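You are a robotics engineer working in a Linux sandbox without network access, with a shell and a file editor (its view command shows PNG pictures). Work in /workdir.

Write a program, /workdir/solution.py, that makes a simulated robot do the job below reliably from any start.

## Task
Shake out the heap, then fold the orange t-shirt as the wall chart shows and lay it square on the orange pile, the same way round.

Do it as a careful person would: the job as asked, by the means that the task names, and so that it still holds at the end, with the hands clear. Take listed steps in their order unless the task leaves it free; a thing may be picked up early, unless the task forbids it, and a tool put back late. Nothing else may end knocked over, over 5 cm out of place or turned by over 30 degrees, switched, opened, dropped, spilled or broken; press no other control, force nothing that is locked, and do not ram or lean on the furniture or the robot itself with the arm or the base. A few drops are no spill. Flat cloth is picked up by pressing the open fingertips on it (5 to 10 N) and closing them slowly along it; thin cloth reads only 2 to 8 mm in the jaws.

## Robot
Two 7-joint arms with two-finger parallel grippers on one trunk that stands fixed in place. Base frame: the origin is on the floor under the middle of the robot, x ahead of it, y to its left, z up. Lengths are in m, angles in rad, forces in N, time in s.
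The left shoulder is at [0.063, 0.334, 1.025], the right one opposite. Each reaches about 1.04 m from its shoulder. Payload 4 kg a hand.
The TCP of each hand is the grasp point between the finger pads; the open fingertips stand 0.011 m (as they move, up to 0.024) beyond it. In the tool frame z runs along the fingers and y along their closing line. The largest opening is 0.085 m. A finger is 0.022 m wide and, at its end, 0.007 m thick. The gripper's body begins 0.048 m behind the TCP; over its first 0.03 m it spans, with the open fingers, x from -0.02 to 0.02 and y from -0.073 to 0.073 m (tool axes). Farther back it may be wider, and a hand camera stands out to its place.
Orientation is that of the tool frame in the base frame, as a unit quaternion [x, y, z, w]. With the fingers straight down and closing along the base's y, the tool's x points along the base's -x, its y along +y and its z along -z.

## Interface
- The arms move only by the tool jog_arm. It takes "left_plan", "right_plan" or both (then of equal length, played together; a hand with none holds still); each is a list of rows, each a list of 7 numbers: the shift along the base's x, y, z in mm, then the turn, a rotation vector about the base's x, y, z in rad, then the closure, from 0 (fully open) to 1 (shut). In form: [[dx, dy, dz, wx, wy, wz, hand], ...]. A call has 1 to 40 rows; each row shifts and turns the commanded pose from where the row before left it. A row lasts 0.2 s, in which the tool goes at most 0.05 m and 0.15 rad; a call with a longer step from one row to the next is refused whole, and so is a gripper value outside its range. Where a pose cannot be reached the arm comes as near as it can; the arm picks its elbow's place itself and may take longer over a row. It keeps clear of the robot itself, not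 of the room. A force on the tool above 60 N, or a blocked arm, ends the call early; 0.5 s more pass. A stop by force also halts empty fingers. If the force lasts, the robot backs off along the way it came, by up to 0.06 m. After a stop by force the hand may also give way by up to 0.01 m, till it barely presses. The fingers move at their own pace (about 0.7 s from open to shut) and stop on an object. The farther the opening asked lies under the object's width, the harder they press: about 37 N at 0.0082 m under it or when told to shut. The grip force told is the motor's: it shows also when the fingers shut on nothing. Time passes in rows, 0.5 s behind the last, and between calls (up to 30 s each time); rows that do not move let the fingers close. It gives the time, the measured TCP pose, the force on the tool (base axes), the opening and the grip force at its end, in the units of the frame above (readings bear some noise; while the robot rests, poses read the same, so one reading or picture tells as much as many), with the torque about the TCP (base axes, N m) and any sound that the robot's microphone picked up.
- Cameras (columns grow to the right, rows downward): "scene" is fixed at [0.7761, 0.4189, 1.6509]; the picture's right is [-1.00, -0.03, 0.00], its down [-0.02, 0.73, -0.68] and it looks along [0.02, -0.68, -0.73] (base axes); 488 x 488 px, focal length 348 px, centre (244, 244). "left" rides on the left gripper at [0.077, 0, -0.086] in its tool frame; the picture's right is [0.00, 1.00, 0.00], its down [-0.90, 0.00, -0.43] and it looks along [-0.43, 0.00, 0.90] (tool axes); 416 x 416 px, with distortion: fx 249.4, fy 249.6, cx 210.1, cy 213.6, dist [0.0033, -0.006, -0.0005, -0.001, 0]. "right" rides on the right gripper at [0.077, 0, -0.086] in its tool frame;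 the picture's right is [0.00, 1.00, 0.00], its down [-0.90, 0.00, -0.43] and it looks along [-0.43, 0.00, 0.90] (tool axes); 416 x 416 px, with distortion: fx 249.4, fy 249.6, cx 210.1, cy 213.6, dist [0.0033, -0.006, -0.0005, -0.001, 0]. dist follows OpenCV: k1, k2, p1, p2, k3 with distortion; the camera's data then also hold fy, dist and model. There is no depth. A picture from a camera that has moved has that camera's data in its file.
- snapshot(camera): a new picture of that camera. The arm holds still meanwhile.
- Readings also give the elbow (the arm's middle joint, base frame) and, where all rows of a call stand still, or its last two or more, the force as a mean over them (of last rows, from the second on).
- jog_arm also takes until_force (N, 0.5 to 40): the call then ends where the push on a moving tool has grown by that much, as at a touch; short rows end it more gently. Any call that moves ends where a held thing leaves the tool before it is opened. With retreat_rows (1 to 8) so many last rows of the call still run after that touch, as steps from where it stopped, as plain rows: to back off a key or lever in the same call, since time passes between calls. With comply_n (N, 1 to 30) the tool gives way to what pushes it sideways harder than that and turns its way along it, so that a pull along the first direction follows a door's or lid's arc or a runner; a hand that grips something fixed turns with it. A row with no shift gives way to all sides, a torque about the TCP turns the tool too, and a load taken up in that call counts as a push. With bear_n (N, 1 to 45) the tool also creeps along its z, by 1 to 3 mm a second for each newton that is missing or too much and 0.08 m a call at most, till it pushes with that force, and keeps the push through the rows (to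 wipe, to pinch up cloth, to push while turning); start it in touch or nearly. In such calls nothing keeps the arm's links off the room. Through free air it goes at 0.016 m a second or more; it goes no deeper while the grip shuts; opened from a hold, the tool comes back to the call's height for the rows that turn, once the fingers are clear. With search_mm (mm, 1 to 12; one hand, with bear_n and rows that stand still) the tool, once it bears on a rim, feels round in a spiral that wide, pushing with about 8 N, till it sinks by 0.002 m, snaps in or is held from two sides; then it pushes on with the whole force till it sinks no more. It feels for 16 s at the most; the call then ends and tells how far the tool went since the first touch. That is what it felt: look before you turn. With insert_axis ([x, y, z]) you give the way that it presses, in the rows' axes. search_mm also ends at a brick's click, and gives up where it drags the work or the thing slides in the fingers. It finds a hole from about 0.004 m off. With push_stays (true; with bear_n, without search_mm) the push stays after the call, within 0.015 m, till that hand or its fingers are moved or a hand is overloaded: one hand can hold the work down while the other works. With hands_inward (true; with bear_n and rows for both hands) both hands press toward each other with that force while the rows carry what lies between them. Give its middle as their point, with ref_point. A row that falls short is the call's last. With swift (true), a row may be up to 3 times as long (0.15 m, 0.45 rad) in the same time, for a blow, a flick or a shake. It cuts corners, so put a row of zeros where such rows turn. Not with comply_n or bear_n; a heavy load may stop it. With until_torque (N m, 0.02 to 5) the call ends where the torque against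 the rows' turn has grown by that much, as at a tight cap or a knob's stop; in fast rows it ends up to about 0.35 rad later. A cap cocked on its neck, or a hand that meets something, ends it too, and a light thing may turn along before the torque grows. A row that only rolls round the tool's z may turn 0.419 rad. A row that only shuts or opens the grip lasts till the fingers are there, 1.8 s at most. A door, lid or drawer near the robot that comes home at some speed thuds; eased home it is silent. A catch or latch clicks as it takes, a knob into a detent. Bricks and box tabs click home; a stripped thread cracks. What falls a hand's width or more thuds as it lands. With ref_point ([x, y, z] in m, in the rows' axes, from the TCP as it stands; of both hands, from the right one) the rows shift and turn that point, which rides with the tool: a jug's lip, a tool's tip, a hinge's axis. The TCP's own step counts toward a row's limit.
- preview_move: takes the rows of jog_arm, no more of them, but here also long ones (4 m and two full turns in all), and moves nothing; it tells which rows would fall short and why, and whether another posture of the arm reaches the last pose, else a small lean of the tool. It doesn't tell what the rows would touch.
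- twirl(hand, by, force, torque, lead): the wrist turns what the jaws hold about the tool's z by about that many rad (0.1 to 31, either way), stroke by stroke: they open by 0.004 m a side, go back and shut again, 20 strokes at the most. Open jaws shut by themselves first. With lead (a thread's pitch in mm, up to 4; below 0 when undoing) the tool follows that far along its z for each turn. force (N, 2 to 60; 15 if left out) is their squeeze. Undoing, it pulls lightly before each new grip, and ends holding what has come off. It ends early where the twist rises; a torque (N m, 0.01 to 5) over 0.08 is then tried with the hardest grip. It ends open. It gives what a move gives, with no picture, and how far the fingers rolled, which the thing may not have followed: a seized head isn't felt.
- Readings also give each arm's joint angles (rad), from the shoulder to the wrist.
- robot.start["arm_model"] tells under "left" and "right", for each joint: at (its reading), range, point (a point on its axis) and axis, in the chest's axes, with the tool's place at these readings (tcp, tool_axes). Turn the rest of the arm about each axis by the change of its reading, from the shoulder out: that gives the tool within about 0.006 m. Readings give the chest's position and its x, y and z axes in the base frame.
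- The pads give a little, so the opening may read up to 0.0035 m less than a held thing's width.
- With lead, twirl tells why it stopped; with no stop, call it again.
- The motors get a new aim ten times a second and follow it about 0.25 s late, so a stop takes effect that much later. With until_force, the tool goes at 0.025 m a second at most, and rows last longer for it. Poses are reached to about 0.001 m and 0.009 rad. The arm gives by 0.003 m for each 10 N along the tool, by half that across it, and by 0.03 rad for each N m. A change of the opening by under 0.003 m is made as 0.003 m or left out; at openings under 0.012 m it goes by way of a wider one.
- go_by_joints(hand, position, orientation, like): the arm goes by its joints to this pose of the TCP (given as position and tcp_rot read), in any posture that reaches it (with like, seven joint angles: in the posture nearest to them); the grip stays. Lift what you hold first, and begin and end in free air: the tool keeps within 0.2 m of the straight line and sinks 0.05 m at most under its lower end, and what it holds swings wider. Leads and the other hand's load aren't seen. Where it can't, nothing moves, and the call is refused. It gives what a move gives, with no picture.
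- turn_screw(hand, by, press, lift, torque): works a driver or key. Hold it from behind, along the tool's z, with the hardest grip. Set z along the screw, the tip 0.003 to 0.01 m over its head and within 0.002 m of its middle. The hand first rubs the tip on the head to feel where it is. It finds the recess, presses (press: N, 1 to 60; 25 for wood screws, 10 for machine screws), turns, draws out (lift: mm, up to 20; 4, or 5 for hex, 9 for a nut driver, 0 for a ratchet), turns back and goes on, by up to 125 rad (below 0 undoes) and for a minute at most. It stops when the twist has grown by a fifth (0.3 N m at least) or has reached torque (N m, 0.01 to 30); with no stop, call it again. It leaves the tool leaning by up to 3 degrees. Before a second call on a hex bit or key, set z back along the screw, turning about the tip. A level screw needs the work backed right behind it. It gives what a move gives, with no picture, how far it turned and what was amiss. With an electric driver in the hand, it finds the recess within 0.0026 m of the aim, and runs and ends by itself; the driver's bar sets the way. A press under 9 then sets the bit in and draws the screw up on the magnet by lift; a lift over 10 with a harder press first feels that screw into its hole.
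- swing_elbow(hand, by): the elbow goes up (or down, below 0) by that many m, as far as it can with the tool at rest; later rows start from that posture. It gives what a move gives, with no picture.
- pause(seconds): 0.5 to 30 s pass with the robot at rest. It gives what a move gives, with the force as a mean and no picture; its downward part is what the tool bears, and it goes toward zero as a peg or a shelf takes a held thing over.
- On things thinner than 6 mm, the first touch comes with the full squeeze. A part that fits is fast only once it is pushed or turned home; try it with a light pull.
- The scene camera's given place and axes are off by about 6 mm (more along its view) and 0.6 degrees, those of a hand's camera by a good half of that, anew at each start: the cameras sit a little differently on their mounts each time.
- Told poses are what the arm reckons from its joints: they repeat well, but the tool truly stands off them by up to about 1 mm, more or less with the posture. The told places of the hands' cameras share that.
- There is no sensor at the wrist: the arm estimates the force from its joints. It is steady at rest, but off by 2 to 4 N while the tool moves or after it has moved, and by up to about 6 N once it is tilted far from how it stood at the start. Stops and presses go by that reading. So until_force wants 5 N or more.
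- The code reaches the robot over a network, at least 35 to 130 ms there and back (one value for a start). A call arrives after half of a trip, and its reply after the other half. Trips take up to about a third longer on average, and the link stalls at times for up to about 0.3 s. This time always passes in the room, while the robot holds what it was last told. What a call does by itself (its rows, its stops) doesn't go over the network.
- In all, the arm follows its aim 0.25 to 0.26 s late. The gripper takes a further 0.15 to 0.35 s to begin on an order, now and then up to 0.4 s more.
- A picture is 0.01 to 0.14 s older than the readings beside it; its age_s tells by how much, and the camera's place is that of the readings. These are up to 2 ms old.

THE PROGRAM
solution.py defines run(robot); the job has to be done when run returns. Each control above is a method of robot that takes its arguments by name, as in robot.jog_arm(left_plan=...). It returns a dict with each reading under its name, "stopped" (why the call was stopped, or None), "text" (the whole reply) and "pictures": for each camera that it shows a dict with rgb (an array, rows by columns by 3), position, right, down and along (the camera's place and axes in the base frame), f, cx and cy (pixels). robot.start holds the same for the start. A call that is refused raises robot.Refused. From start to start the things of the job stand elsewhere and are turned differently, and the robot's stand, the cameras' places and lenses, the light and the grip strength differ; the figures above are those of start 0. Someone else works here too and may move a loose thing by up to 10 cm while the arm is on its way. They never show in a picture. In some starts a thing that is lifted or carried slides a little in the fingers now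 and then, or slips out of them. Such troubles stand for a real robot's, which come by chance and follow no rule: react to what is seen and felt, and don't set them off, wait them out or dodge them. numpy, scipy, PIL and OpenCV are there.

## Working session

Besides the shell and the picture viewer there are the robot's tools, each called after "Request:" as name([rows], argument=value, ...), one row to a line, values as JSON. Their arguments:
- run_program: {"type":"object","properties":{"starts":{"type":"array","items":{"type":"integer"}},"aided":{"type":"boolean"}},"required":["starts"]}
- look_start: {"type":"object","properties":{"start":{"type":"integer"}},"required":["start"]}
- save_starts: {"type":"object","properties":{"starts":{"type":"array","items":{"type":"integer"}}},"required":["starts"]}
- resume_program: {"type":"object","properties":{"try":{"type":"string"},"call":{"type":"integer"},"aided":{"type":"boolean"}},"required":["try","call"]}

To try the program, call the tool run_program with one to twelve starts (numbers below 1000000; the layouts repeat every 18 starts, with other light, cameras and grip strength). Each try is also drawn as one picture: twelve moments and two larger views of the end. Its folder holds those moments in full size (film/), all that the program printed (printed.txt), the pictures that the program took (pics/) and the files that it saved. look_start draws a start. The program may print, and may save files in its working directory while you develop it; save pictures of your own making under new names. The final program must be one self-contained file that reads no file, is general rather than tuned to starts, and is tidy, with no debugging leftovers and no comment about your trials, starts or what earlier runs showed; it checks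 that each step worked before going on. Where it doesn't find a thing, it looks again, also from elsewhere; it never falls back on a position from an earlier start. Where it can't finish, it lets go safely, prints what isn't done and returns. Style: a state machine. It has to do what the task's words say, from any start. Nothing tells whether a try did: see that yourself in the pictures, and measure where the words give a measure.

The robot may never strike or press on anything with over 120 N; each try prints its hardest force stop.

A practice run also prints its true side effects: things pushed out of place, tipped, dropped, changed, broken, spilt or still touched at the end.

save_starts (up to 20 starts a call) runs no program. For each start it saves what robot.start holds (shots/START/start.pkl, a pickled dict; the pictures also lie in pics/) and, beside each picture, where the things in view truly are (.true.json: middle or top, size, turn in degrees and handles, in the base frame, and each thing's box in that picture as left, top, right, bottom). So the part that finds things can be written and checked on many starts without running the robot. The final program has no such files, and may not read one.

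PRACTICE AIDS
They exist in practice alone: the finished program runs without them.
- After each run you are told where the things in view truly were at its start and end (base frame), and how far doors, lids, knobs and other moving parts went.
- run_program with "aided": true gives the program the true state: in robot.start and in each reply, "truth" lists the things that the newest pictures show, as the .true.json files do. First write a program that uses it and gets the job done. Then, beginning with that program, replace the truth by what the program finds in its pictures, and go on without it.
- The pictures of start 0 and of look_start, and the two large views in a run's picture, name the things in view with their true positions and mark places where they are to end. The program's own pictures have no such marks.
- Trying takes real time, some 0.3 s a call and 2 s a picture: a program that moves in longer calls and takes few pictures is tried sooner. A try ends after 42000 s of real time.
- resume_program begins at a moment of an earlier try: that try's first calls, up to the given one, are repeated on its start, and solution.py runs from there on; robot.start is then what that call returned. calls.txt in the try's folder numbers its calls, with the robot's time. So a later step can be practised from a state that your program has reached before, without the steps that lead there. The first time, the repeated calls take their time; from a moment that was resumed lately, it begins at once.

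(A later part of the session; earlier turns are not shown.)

View /workdir/tmp/chart.png

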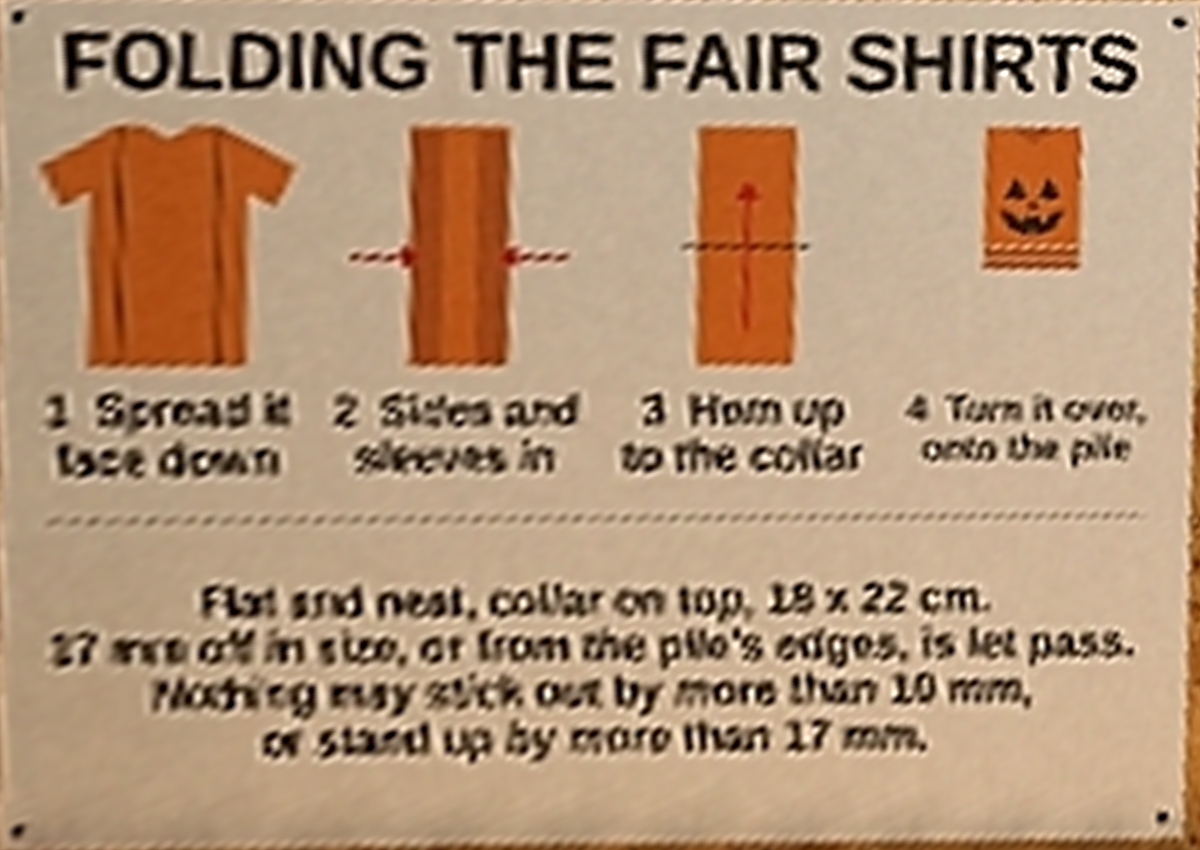

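```bash
cd /workdir; which gcc g++ cc clang tcc rustc go as ld; python3 - <<'E'
import importlib
for m in ['numba','torch','mujoco','sklearn','skimage','matplotlib','cffi','jax']:
    try: importlib.import_module(m); print(m,'ok')
    except Exception as e: print(m,'no')
E
lscpu | head -20
cat > tools_geo.py <<'E'
import pickle, numpy as np, cv2
from PIL import Image
def project(p,P):
    d=P-np.asarray(p['position'])
    z=d@np.asarray(p['along']); x=d@np.asarray(p['right'])/z; y=d@np.asarray(p['down'])/z
    if 'dist' in p:
        k1,k2,p1,p2,k3=p['dist']; r2=x*x+y*y; k=1+k1*r2+k2*r2**2+k3*r2**3
        x,y=x*k+2*p1*x*y+p2*(r2+2*x*x), y*k+p1*(r2+2*y*y)+2*p2*x*y
    return np.stack([p['f']*x+p['cx'],p.get('fy',p['f'])*y+p['cy']],-1)
def ortho(p,z=0.74,xr=(0.3,1.2),yr=(-1.0,0.3),res=0.002,grid=True):
    xs=np.arange(xr[1],xr[0],-res); ys=np.arange(yr[1],yr[0],-res)
    X,Y=np.meshgrid(xs,ys,indexing='ij')
    uv=project(p,np.stack([X,Y,np.full_like(X,z)],-1)).astype(np.float32)-0.5
    im=cv2.remap(p['rgb'],uv[...,0],uv[...,1],cv2.INTER_CUBIC)
    if grid:
        for x in np.arange(np.ceil(xr[0]*10)/10,xr[1],0.1):
            r=int((xr[1]-x)/res); cv2.line(im,(0,r),(8,r),(255,255,255),1); cv2.putText(im,'%.1f'%x,(10,r+4),0,0.35,(255,255,255),1)
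            for y in np.arange(np.ceil(yr[0]*10)/10,yr[1],0.1):
                c=int((yr[1]-y)/res); cv2.circle(im,(c,r),1,(255,255,255),-1)
        for y in np.arange(np.ceil(yr[0]*10)/10,yr[1],0.1):
            c=int((yr[1]-y)/res); cv2.putText(im,'%.1f'%y,(c-12,12),0,0.35,(255,255,255),1)
    return im
if __name__=='__main__':
    ims=[ortho(pickle.load(open(f'shots/{s}/start.pkl','rb'))['pictures']['scene']) for s in (0,5,10,13,4,17)]
    Image.fromarray(np.vstack([np.hstack(ims[i*2:i*2+2]) for i in range(3)])).save('tmp/o.png')
E
python3 tools_geo.py
```

```text
numba no
torch no
mujoco ok
sklearn no
skimage no
matplotlib no
cffi no
jax nowhich: no gcc in (/usr/local/sbin:/usr/local/bin:/usr/sbin:/usr/bin:/sbin:/bin)
which: no g++ in (/usr/local/sbin:/usr/local/bin:/usr/sbin:/usr/bin:/sbin:/bin)
which: no cc in (/usr/local/sbin:/usr/local/bin:/usr/sbin:/usr/bin:/sbin:/bin)
which: no clang in (/usr/local/sbin:/usr/local/bin:/usr/sbin:/usr/bin:/sbin:/bin)
which: no tcc in (/usr/local/sbin:/usr/local/bin:/usr/sbin:/usr/bin:/sbin:/bin)
which: no rustc in (/usr/local/sbin:/usr/local/bin:/usr/sbin:/usr/bin:/sbin:/bin)
which: no go in (/usr/local/sbin:/usr/local/bin:/usr/sbin:/usr/bin:/sbin:/bin)
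which: no as in (/usr/local/sbin:/usr/local/bin:/usr/sbin:/usr/bin:/sbin:/bin)
which: no ld in (/usr/local/sbin:/usr/local/bin:/usr/sbin:/usr/bin:/sbin:/bin)
bash: lscpu: command not found
```

View /workdir/tmp/o.png

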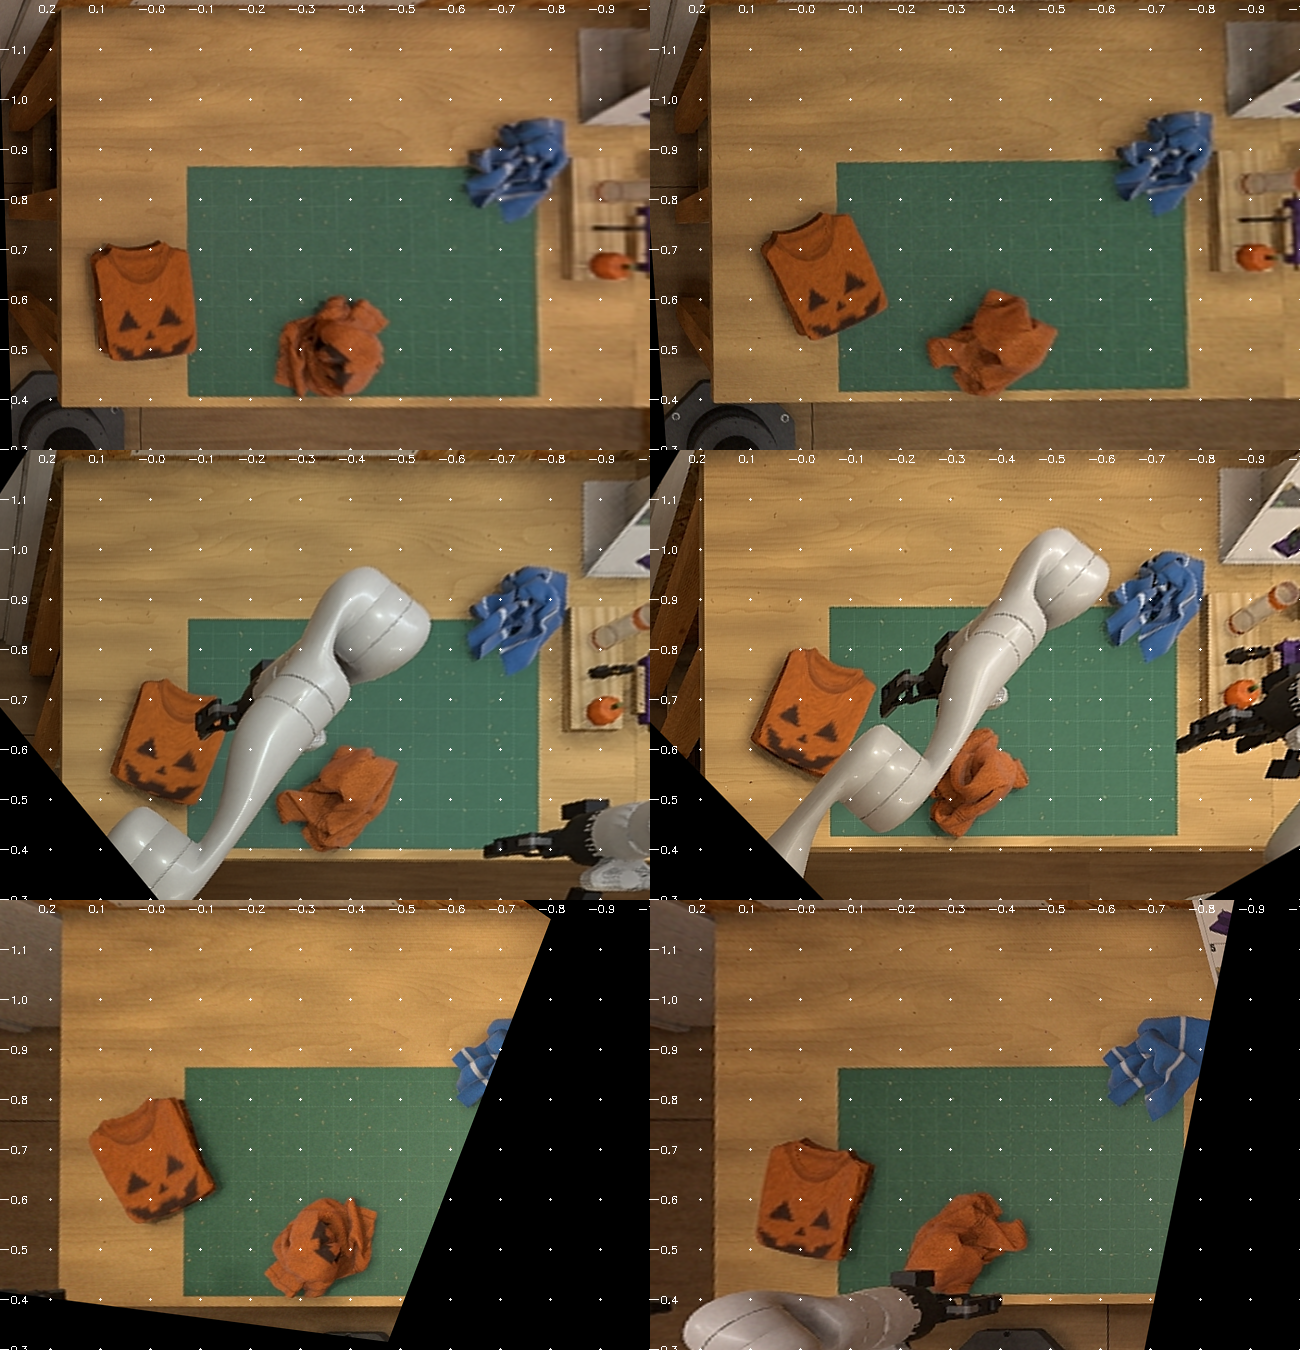

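```bash
cd /workdir; python3 -c "import mujoco; print(mujoco.__version__)"; mkdir -p dev; cat > dev/lib0.py <<'E'
import time
import numpy as np
import cv2
from scipy.spatial.transform import Rotation as Rot

HANDS = ("left", "right")
TABLE = 0.74


def unit(v):
    v = np.asarray(v, float)
    return v / (np.linalg.norm(v) + 1e-12)


def tool(z, y):
    z = unit(z)
    y = np.asarray(y, float)
    y = unit(y - z * (y @ z))
    return Rot.from_matrix(np.column_stack([np.cross(y, z), y, z]))


def down(yaw=0.0, tilt=0.0):
    """yaw 0: closing along base y, camera toward robot. tilt>0: fingers lean toward +x(yawed)."""
    f = np.array([np.cos(yaw), np.sin(yaw), 0])
    return tool(f * np.sin(tilt) + np.array([0, 0, -np.cos(tilt)]), [-np.sin(yaw), np.cos(yaw), 0])


def cam_pose(pos, target, right):
    """tool pose which puts the hand camera at pos looking at target"""
    a = unit(np.asarray(target, float) - pos)
    r = np.asarray(right, float); r = unit(r - a * (r @ a))
    d = np.cross(a, r)
    C = np.column_stack([r, d, a])
    Ct = np.column_stack([[0, 1, 0], unit([-0.9026, 0, -0.4305]), unit([-0.4305, 0, 0.9026])])
    R = Rot.from_matrix(C @ Ct.T)
    return np.asarray(pos) - R.apply([0.077, 0, -0.086]), R


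class Bot:
    def __init__(self, robot):
        self.r = robot
        self.last = robot.start
        self.p = {h: np.array(robot.start[h + "_position"], float) for h in HANDS}
        self.R = {h: Rot.from_quat(robot.start[h + "_tcp_rot"]) for h in HANDS}
        self.g = {h: (1.0 if robot.start[h + "_grip_width"] < 0.015 else 1 - robot.start[h + "_grip_width"] / 0.0852) for h in HANDS}
        self.g = {h: min(1, max(0, v)) for h, v in self.g.items()}
        self.t0 = time.time()

    def sync(self, hands=HANDS):
        for h in hands:
            self.p[h] = np.array(self.last[h + "_position"], float)
            self.R[h] = Rot.from_quat(self.last[h + "_tcp_rot"])

    def log(self, tag):
        L = self.last
        print("[%6.1f real %6.1f sim] %s" % (time.time() - self.t0, L["clock"], tag), "stopped=%s" % L["stopped"] if L["stopped"] else "", flush=True)
        for h in HANDS:
            print("      ", h, L[h + "_position"], "err", np.round(np.array(L[h + "_position"]) - self.p[h], 3), "F", L[h + "_ft_force"], "w", L[h + "_grip_width"], "q", L[h + "_joint angles"], flush=True)

    def play(self, paths, tag="", **kw):
        """paths: hand -> list of (p, R, g), one per row"""
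        n = len(next(iter(paths.values())))
        for a in range(0, n, 40):
            args = {}
            for h, path in paths.items():
                rows = []
                for p, R, g in path[a:a + 40]:
                    rows.append([*((p - self.p[h]) * 1000), *(R * self.R[h].inv()).as_rotvec(), g])
                    self.p[h], self.R[h], self.g[h] = np.array(p, float), R, g
                args[h + "_plan"] = [[float(v) for v in r] for r in rows]
            self.last = self.r.jog_arm(**args, **kw)
            self.log(tag)
            if self.last["stopped"] or kw.get("bear_n") or kw.get("until_force"):
                self.sync(paths.keys())
            if self.last["stopped"]:
                break
        return self.last

    def path(self, step=0.045, turn=0.14, **goals):
        """goals: hand -> list of (p, R, g) waypoints (None keeps); the lists have equal length"""
        cur = {h: (self.p[h], self.R[h], self.g[h]) for h in goals}
        out = {h: [] for h in goals}
        for k in range(len(next(iter(goals.values())))):
            nxt = {}
            n = 1
            for h, ws in goals.items():
                w = tuple(ws[k]) + (None,) * (3 - len(ws[k]))
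                nxt[h] = tuple(c if v is None else v for c, v in zip(cur[h], w))
                n = max(n, int(np.ceil(np.linalg.norm(np.asarray(nxt[h][0]) - cur[h][0]) / step - 1e-6)), int(np.ceil((nxt[h][1] * cur[h][1].inv()).magnitude() / turn - 1e-6)))
            for h in goals:
                (p0, R0, g0), (p1, R1, g1) = cur[h], nxt[h]
                p1 = np.asarray(p1, float)
                w = (R1 * R0.inv()).as_rotvec()
                out[h] += [(p0 + (p1 - p0) * i / n, Rot.from_rotvec(w * i / n) * R0, g0 + (g1 - g0) * i / n) for i in range(1, n + 1)]
                cur[h] = (p1, R1, g1)
        return out

    def go(self, tag="", step=0.045, turn=0.14, kw={}, **goals):
        return self.play(self.path(step, turn, **goals), tag, **kw)

    def snap(self, cam):
        t = time.time()
        r = self.r.snapshot(camera=cam)
        print("   snap", cam, "%.1f s" % (time.time() - t), "clock", r.get("clock"), r.get("truth"), flush=True)
        return r["pictures"][cam]
E
cat > dev/e1.py <<'E'

def run(robot):
    b = Bot(robot)
    th = [t for t in robot.start["truth"] if t["name"] == "orange t-shirt"][0]
    c = np.array(th["centre"])
    p, R = cam_pose(np.array([0.52, -0.35, 1.25]), [0.6, -0.35, 0.74], [0, 1, 0])
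    pl, Rl = cam_pose(np.array([0.4, 0.25, 1.25]), [0.55, -0.35, 1.0], [1, 0, 0])
    r = b.go("look", right=[(p, R)], left=[([0.4, 0.1, 1.1], down())])
    print(r["text"]); print(r.keys(), r["pictures"].keys())
    b.snap("right")
    b.go("above", right=[([c[0], c[1], 0.92], down()), ([c[0], c[1], 0.79],)])
    r = b.go("touch", right=[([c[0], c[1], 0.74],)], kw=dict(until_force=6))
    print(r["text"])
    b.snap("right")
    r = b.play({"right": [(b.p["right"], b.R["right"], g) for g in np.linspace(0.1, 1, 10)]}, "close", bear_n=7)
    print(r["text"])
    b.go("lift", right=[([c[0], c[1], 1.3],)])
    b.snap("scene")
    b.go("leftlook", left=[(pl, Rl)])
    b.snap("left")
    b.snap("right")
E
cat dev/lib0.py dev/e1.py > solution.py
```

```text
3.10.0
```

Request:
run_program(starts=[0], aided=true)

```text
start 0: the program ran to its end; ended at 21 s after 11 calls; force stops 0; side effects: fair tee is still touched; picture: runs/002_start0/film.png
truly, at the start (base frame, m): orange t-shirt middle [0.524, -0.341, 0.772], its own corners (two of the hem, then the upper outer ends) [[0.445, -0.345, 0.741], [0.517, -0.336, 0.741], [0.573, -0.439, 0.741], [0.469, -0.264, 0.741]], the middle of its top edge [0.608, -0.363, 0.745], 21% lying open; folded orange t-shirt middle [0.617, 0.025, 0.771], turned -84.0 degrees; folded orange t-shirt middle [0.629, 0.033, 0.75], turned -87.0 degrees
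truly, at the end (base frame, m): orange t-shirt middle [0.529, -0.333, 1.154], its own corners (two of the hem, then the upper outer ends) [[0.475, -0.367, 1.19], [0.551, -0.34, 1.22], [0.618, -0.4, 1.023], [0.451, -0.334, 1.037]], the middle of its top edge [0.533, -0.35, 1.006], 12% lying open
, 5.0]
right_mean force: [-0.01, 2.17, 9.0]
right_ft_torque: [0.13, 0.18, -0.11]
right_grip_width: 0.0092
right_finger_force: 36.6
right_joint angles: [0.138, 0.679, 0.302, 1.943, -0.387, 0.532, -2.712]
right_elbow: [0.324, -0.299, 1.351]
right joints allow a turn about the tool's z of: [1.047, -6.283]
chest position: [-0.0001, 0.0, 1.0248]
chest axes: [[1.0, 0.0, 0.0001], [0.0, 1.0, -0.0001], [-0.0001, 0.0001, 1.0]]
[ 178.9 real   15.5 sim] lift 
       left [0.4, 0.0995, 1.1004] err [ 0.    -0.001  0.   ] F [0.8, 0.4, 0.5] w 0.0852 q [0.337, 0.253, -0.344, 1.407, 0.086, 1.496, 2.463]
       right [0.5196, -0.3421, 1.2554] err [-0.004 -0.001 -0.045] F [0.8, -0.5, 0.3] w 0.0088 q [0.061, 0.419, 0.211, 0.637, -0.101, 2.046, -3.06]
   snap scene 1.0 s clock None [{'name': 'orange t-shirt', 'centre': [0.529, -0.334, 1.154], 'corners': [[0.435, -0.354, 1.129], [0.622, -0.411, 1.039], [0.634, -0.39, 1.047], [0.502, -0.26, 1.049]], 'top_z': 1.297, 'own_corners': [[0.475, -0.368, 1.19], [0.551, -0.34, 1.22], [0.62, -0.397, 1.023], [0.45, -0.333, 1.037]], 'lies_open': 0.11, 'neck': [0.533, -0.351, 1.006]}, {'name': 'folded orange t-shirt', 'centre': [0.617, 0.025, 0.771], 'size': [0.189, 0.229, 0.021], 'yaw': -84.0, 'tilt': 0, 'foot_top_z': [0.761, 0.782]}, {'name': 'folded orange t-shirt', 'centre': [0.629, 0.033, 0.75], 'size': [0.189, 0.229, 0.021], 'yaw': -87.0, 'tilt': 0, 'foot_top_z': [0.738, 0.762]}]
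[ 258.5 real   20.9 sim] leftlook 
       left [0.425, 0.1387, 1.2385] err [0.    0.001 0.   ] F [0.5, -1.0, -1.6] w 0.0852 q [-0.541, 1.096, -2.571, 1.52, 1.075, 1.724, 3.061]
       right [0.5196, -0.3418, 1.2553] err [-0.004 -0.001 -0.045] F [-0.1, -0.4, 0.3] w 0.0088 q [0.063, 0.419, 0.213, 0.637, -0.101, 2.046, -3.058]
   snap left 1.6 s clock None [{'name': 'orange t-shirt', 'centre': [0.529, -0.333, 1.154], 'corners': [[0.435, -0.354, 1.129], [0.619, -0.413, 1.039], [0.577, -0.284, 1.015], [0.501, -0.26, 1.049]], 'top_z': 1.297, 'own_corners': [[0.475, -0.367, 1.19], [0.551, -0.34, 1.22], [0.618, -0.4, 1.023], [0.451, -0.334, 1.037]], 'lies_open': 0.12, 'neck': [0.533, -0.35, 1.006]}]
   snap right 1.2 s clock None [{'name': 'orange t-shirt', 'centre': [0.529, -0.333, 1.154], 'corners': [[0.435, -0.354, 1.129], [0.619, -0.413, 1.039], [0.577, -0.284, 1.015], [0.501, -0.26, 1.049]], 'top_z': 1.297, 'own_corners': [[0.475, -0.368, 1.19], [0.551, -0.34, 1.22], [0.618, -0.4, 1.023], [0.451, -0.334, 1.037]], 'lies_open': 0.12, 'neck': [0.533, -0.35, 1.006]}]
```

```bash
cd /workdir; ls -R runs/002_start0 | head -80; cat runs/002_start0/calls.txt; cut -c1-400 runs/002_start0/printed.txt
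```

```text
runs/002_start0:
calls.txt
film
film.png
pics
printed.txt
solution.py

runs/002_start0/film:
00_0s.png
01_0s.png
02_6s.png
03_6s.png
04_12s.png
05_12s.png
06_16s.png
07_16s.png
08_21s.png
09_21s.png
10_21s.png
11_21s.png

runs/002_start0/pics:
000_left.json
000_left.png
000_right.json
000_right.png
000_scene.json
000_scene.png
002_right.json
002_right.png
006_right.json
006_right.png
010_scene.json
010_scene.png
013_left.json
013_left.png
014_right.json
014_right.png
1 2.3 s jog_arm
2 2.4 s snapshot
3 4.8 s jog_arm
4 6.5 s jog_arm
5 6.5 s snapshot
6 11.9 s jog_arm
7 15.5 s jog_arm
8 15.5 s snapshot
9 20.9 s jog_arm
10 21.0 s snapshot
11 21.1 s snapshot
[   1.5 real    2.3 sim] look 
       left [0.4001, 0.0999, 1.1005] err [ 0. -0.  0.] F [0.5, 0.0, 1.1] w 0.0852 q [0.337, 0.251, -0.342, 1.407, 0.086, 1.496, 2.464]
       right [0.5381, -0.3667, 1.1359] err [-0.031 -0.017 -0.01 ] F [1.1, -0.7, 1.5] w 0.0852 q [-0.061, 0.63, 0.017, 0.71, 0.012, 2.046, -3.065]
clock: 2.3
left_position: [0.4001, 0.0999, 1.1005]
left_tcp_rot: [-0.002, 1.0, 0.0, 0.001]
left_ft_force: [0.5, 0.0, 1.1]
left_ft_torque: [-0.01, -0.06, 0.11]
left_grip_width: 0.0852
left_finger_force: 0.1
left_joint angles: [0.337, 0.251, -0.342, 1.407, 0.086, 1.496, 2.464]
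left_elbow: [0.159, 0.3021, 1.4331]
right_position: [0.5381, -0.3667, 1.1359]
right_tcp_rot: [0.002, 0.992, -0.002, -0.123]
right_ft_force: [1.1, -0.7, 1.5]
right_ft_torque: [0.31, 0.24, -0.29]
right_grip_width: 0.0852
right_finger_force: 0.1
right_joint angles: [-0.061, 0.63, 0.017, 0.71, 0.012, 2.046, -3.065]
right_elbow: [0.3081, -0.3502, 1.3641]
right hand out of reach, approached as far as the arm can: row 7 (row 7: joint 6, 7 at its end (1 is at the shoulder); short by 0.037 m and 0.035 rad)
left joints allow a turn about the tool's z of: [0.698, -5.76]
right joints allow a turn about the tool's z of: [0.0, -6.109]
chest position: [0.0, -0.0001, 1.0248]
chest axes: [[1.0, 0.0001, 0.0], [-0.0001, 1.0, 0.0], [0.0, 0.0, 1.0]]
dict_keys(['stopped', 'text', 'clock', 'left_position', 'left_tcp_rot', 'left_ft_force', 'left_ft_torque', 'left_grip_width', 'left_finger_force', 'left_joint angles', 'left_elbow', 'right_position', 'right_tcp_rot', 'right_ft_force', 'right_ft_torque', 'right_grip_width', 'right_finger_force', 'right_joint angles', 'right_elbow', 'right hand out of reach, approached as far as the arm can', "left 
   snap right 0.4 s clock None [{'name': 'orange t-shirt', 'centre': [0.524, -0.341, 0.772], 'corners': [[0.423, -0.29, 0.744], [0.572, -0.458, 0.748], [0.622, -0.385, 0.742], [0.453, -0.241, 0.744]], 'top_z': 0.851, 'own_corners': [[0.445, -0.345, 0.741], [0.517, -0.336, 0.741], [0.573, -0.439, 0.741], [0.469, -0.264, 0.741]], 'lies_open': 0.21, 'neck': [0.608, -0.363, 0.745]}, {'name': 'folded o
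[   7.9 real    4.8 sim] above 
       left [0.4, 0.0997, 1.1003] err [ 0. -0.  0.] F [-0.5, -1.0, -0.2] w 0.0852 q [0.337, 0.251, -0.342, 1.407, 0.086, 1.494, 2.463]
       right [0.4933, -0.3583, 0.781] err [-0.031 -0.017 -0.009] F [-1.2, 0.5, 1.7] w 0.0852 q [0.136, 0.667, 0.3, 1.944, -0.372, 0.541, -2.724]
[  26.6 real    6.5 sim] touch stopped=stopped in row 2 (right hand): the force on the tool changed by as much as was asked; the commanded pose now lies on the row's line, as far along as the tool got
       left [0.4, 0.0996, 1.1004] err [ 0. -0.  0.] F [-0.3, -1.1, -0.1] w 0.0852 q [0.337, 0.253, -0.342, 1.407, 0.086, 1.496, 2.463]
       right [0.4941, -0.359, 0.7643] err [-0.03  -0.018  0.024] F [0.2, 0.1, 3.9] w 0.0856 q [0.108, 0.702, 0.269, 1.95, -0.401, 0.496, -2.691]
clock: 6.5
left_position: [0.4, 0.0996, 1.1004]
left_tcp_rot: [-0.001, 1.0, 0.0, 0.001]
left_ft_force: [-0.3, -1.1, -0.1]
left_ft_torque: [0.23, -0.08, 0.0]
left_grip_width: 0.0852
left_finger_force: 0.1
left_joint angles: [0.337, 0.253, -0.342, 1.407, 0.086, 1.496, 2.463]
left_elbow: [0.1589, 0.3011, 1.4329]
right_position: [0.4941, -0.359, 0.7643]
right_tcp_rot: [-0.001, 1.0, 0.005, 0.023]
right_ft_force: [0.2, 0.1, 3.9]
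right_ft_torque: [0.06, 0.2, -0.26]
right_grip_width: 0.0856
right_finger_force: 1.0
right_joint angles: [0.108, 0.702, 0.269, 1.95, -0.401, 0.496, -2.691]
right_elbow: [0.3321, -0.3059, 1.3451]
right joints allow a turn about the tool's z of: [1.047, -6.283]
chest position: [0.0, -0.0001, 1.0248]
chest axes: [[1.0, 0.0, 0.0], [0.0, 1.0, 0.0], [0.0, 0.0, 1.0]]
stopped in row 2 (right hand): the force on the tool changed by as much as was asked; the commanded pose now lies on the row's line, as far along as the tool got
   snap right 1.4 s clock None [{'name': 'orange t-shirt', 'centre': [0.521, -0.337, 0.762], 'corners': [[0.421, -0.29, 0.743], [0.573, -0.457, 0.75], [0.623, -0.385, 0.742], [0.453, -0.241, 0.743]], 'top_z': 0.817, 'own_corners': [[0.445, -0.345, 0.741], [0.519, -0.346, 0.741], [0.574, -0.439, 0.741], [0.469, -0.264, 0.741]], 'lies_open': 0.2, 'neck': [0.608, -0.363, 0.745]}, {'name': 'folded ora
[ 123.9 real   11.9 sim] close 
       left [0.4, 0.0997, 1.1003] err [ 0. -0.  0.] F [0.0, 0.0, 0.2] w 0.0852 q [0.337, 0.253, -0.342, 1.407, 0.086, 1.496, 2.463]
       right [0.4939, -0.3588, 0.7761] err [-0.     0.     0.012] F [0.6, 0.0, 5.0] w 0.0092 q [0.138, 0.679, 0.302, 1.943, -0.387, 0.532, -2.712]
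clock: 11.9
left_position: [0.4, 0.0997, 1.1003]
left_tcp_rot: [-0.001, 1.0, 0.0, 0.001]
left_ft_force: [0.0, 0.0, 0.2]
left_mean force: [-0.08, -0.19, 0.1]
left_ft_torque: [0.04, -0.02, -0.04]
left_grip_width: 0.0852
left_finger_force: 0.1
left_joint angles: [0.337, 0.253, -0.342, 1.407, 0.086, 1.496, 2.463]
left_elbow: [0.1589, 0.3011, 1.4329]
right_position: [0.4939, -0.3588, 0.7761]
right_tcp_rot: [0.0, 1.0, 0.0, 0.021]
right_ft_force: [0.6, 0.0, 5.0]
right_mean force: [-0.01, 2.17, 9.0]
right_ft_torque: [0.13, 0.18, -0.11]
right_grip_width: 0.0092
right_finger_force: 36.6
right_joint angles: [0.138, 0.679, 0.302, 1.943, -0.387, 0.532, -2.712]
right_elbow: [0.324, -0.299, 1.351]
right joints allow a turn about the tool's z of: [1.047, -6.283]
chest position: [-0.0001, 0.0, 1.0248]
chest axes: [[1.0, 0.0, 0.0001], [0.0, 1.0, -0.0001], [-0.0001, 0.0001, 1.0]]
[ 178.9 real   15.5 sim] lift 
       left [0.4, 0.0995, 1.1004] err [ 0.    -0.001  0.   ] F [0.8, 0.4, 0.5] w 0.0852 q [0.337, 0.253, -0.344, 1.407, 0.086, 1.496, 2.463]
       right [0.5196, -0.3421, 1.2554] err [-0.004 -0.001 -0.045] F [0.8, -0.5, 0.3] w 0.0088 q [0.061, 0.419, 0.211, 0.637, -0.101, 2.046, -3.06]
   snap scene 1.0 s clock None [{'name': 'orange t-shirt', 'centre': [0.529, -0.334, 1.154], 'corners': [[0.435, -0.354, 1.129], [0.622, -0.411, 1.039], [0.634, -0.39, 1.047], [0.502, -0.26, 1.049]], 'top_z': 1.297, 'own_corners': [[0.475, -0.368, 1.19], [0.551, -0.34, 1.22], [0.62, -0.397, 1.023], [0.45, -0.333, 1.037]], 'lies_open': 0.11, 'neck': [0.533, -0.351, 1.006]}, {'name': 'folded orange 
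[ 258.5 real   20.9 sim] leftlook 
       left [0.425, 0.1387, 1.2385] err [0.    0.001 0.   ] F [0.5, -1.0, -1.6] w 0.0852 q [-0.541, 1.096, -2.571, 1.52, 1.075, 1.724, 3.061]
       right [0.5196, -0.3418, 1.2553] err [-0.004 -0.001 -0.045] F [-0.1, -0.4, 0.3] w 0.0088 q [0.063, 0.419, 0.213, 0.637, -0.101, 2.046, -3.058]
   snap left 1.6 s clock None [{'name': 'orange t-shirt', 'centre': [0.529, -0.333, 1.154], 'corners': [[0.435, -0.354, 1.129], [0.619, -0.413, 1.039], [0.577, -0.284, 1.015], [0.501, -0.26, 1.049]], 'top_z': 1.297, 'own_corners': [[0.475, -0.367, 1.19], [0.551, -0.34, 1.22], [0.618, -0.4, 1.023], [0.451, -0.334, 1.037]], 'lies_open': 0.12, 'neck': [0.533, -0.35, 1.006]}]
   snap right 1.2 s clock None [{'name': 'orange t-shirt', 'centre': [0.529, -0.333, 1.154], 'corners': [[0.435, -0.354, 1.129], [0.619, -0.413, 1.039], [0.577, -0.284, 1.015], [0.501, -0.26, 1.049]], 'top_z': 1.297, 'own_corners': [[0.475, -0.368, 1.19], [0.551, -0.34, 1.22], [0.618, -0.4, 1.023], [0.451, -0.334, 1.037]], 'lies_open': 0.12, 'neck': [0.533, -0.35, 1.006]}]
```

View /workdir/runs/002_start0/film.png

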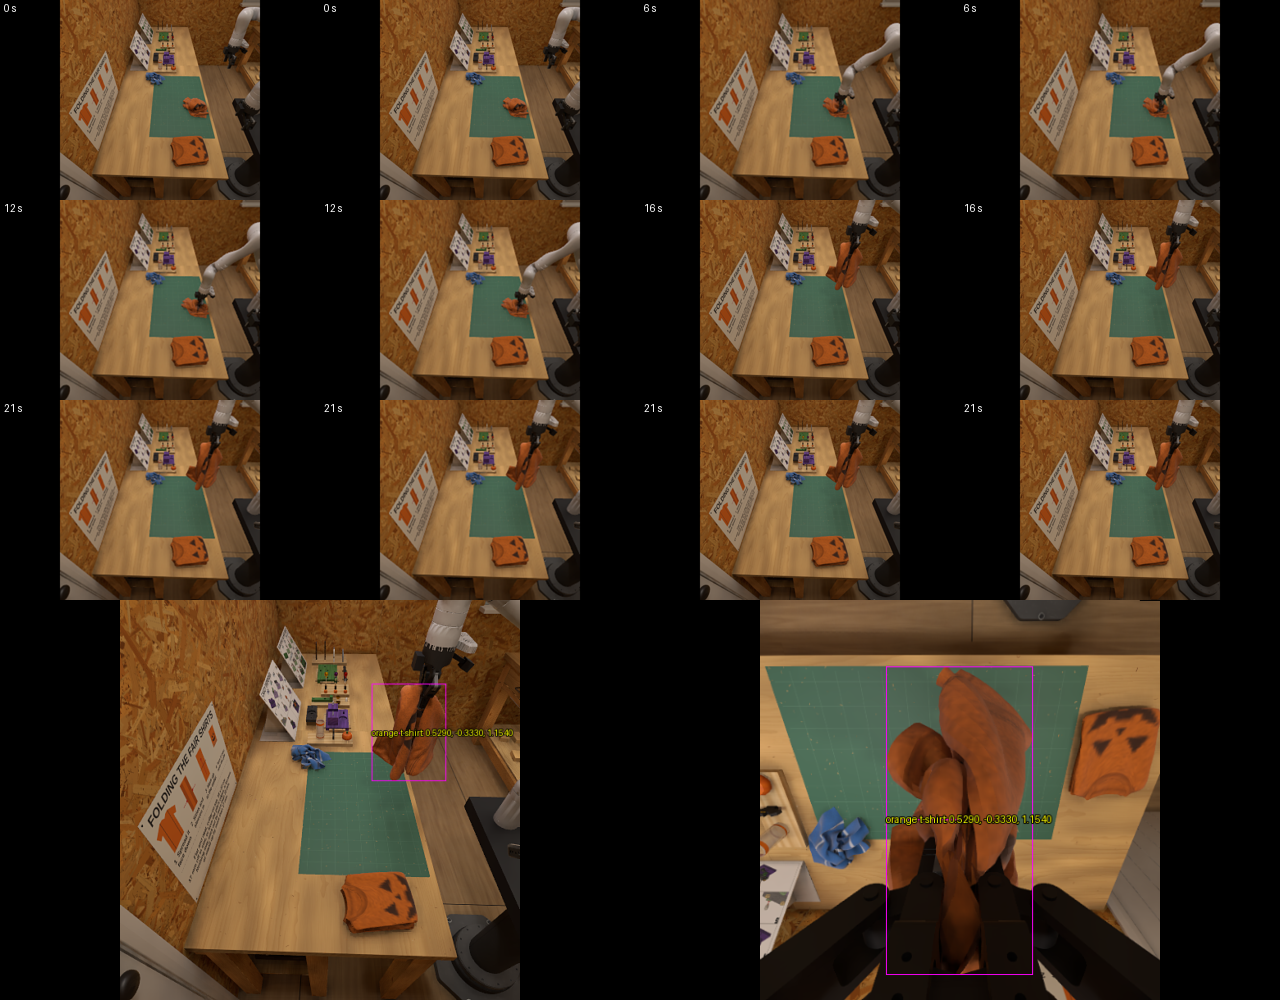

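```bash
cd /workdir; cat > mont.py <<'E'
import sys,glob,cv2,numpy as np
from PIL import Image
# usage: mont.py out size cols files...
out,size,cols=sys.argv[1],int(sys.argv[2]),int(sys.argv[3])
ims=[]
for f in sys.argv[4:]:
    im=np.array(Image.open(f).convert('RGB'))
    h,w=im.shape[:2]; s=size/max(h,w)
    im=cv2.resize(im,(int(w*s),int(h*s)),interpolation=cv2.INTER_CUBIC if s>1 else cv2.INTER_AREA)
    c=np.zeros((size,size,3),np.uint8); c[:im.shape[0],:im.shape[1]]=im
    parts=f.split('/'); lab=(parts[1].split('start')[-1]+':' if parts[0]=='runs' else '')+parts[-1][:-4]
    cv2.putText(c,lab,(3,14),0,0.45,(0,0,0),3); cv2.putText(c,lab,(3,14),0,0.45,(255,255,255),1)
    ims.append(c)
while len(ims)%cols: ims.append(np.zeros_like(ims[0]))
Image.fromarray(np.vstack([np.hstack(ims[i:i+cols]) for i in range(0,len(ims),cols)])).save(out)
E
python3 mont.py tmp/a.png 650 2 runs/002_start0/pics/{002_right,006_right,010_scene,013_left}.png
```

```text
(no output)
```

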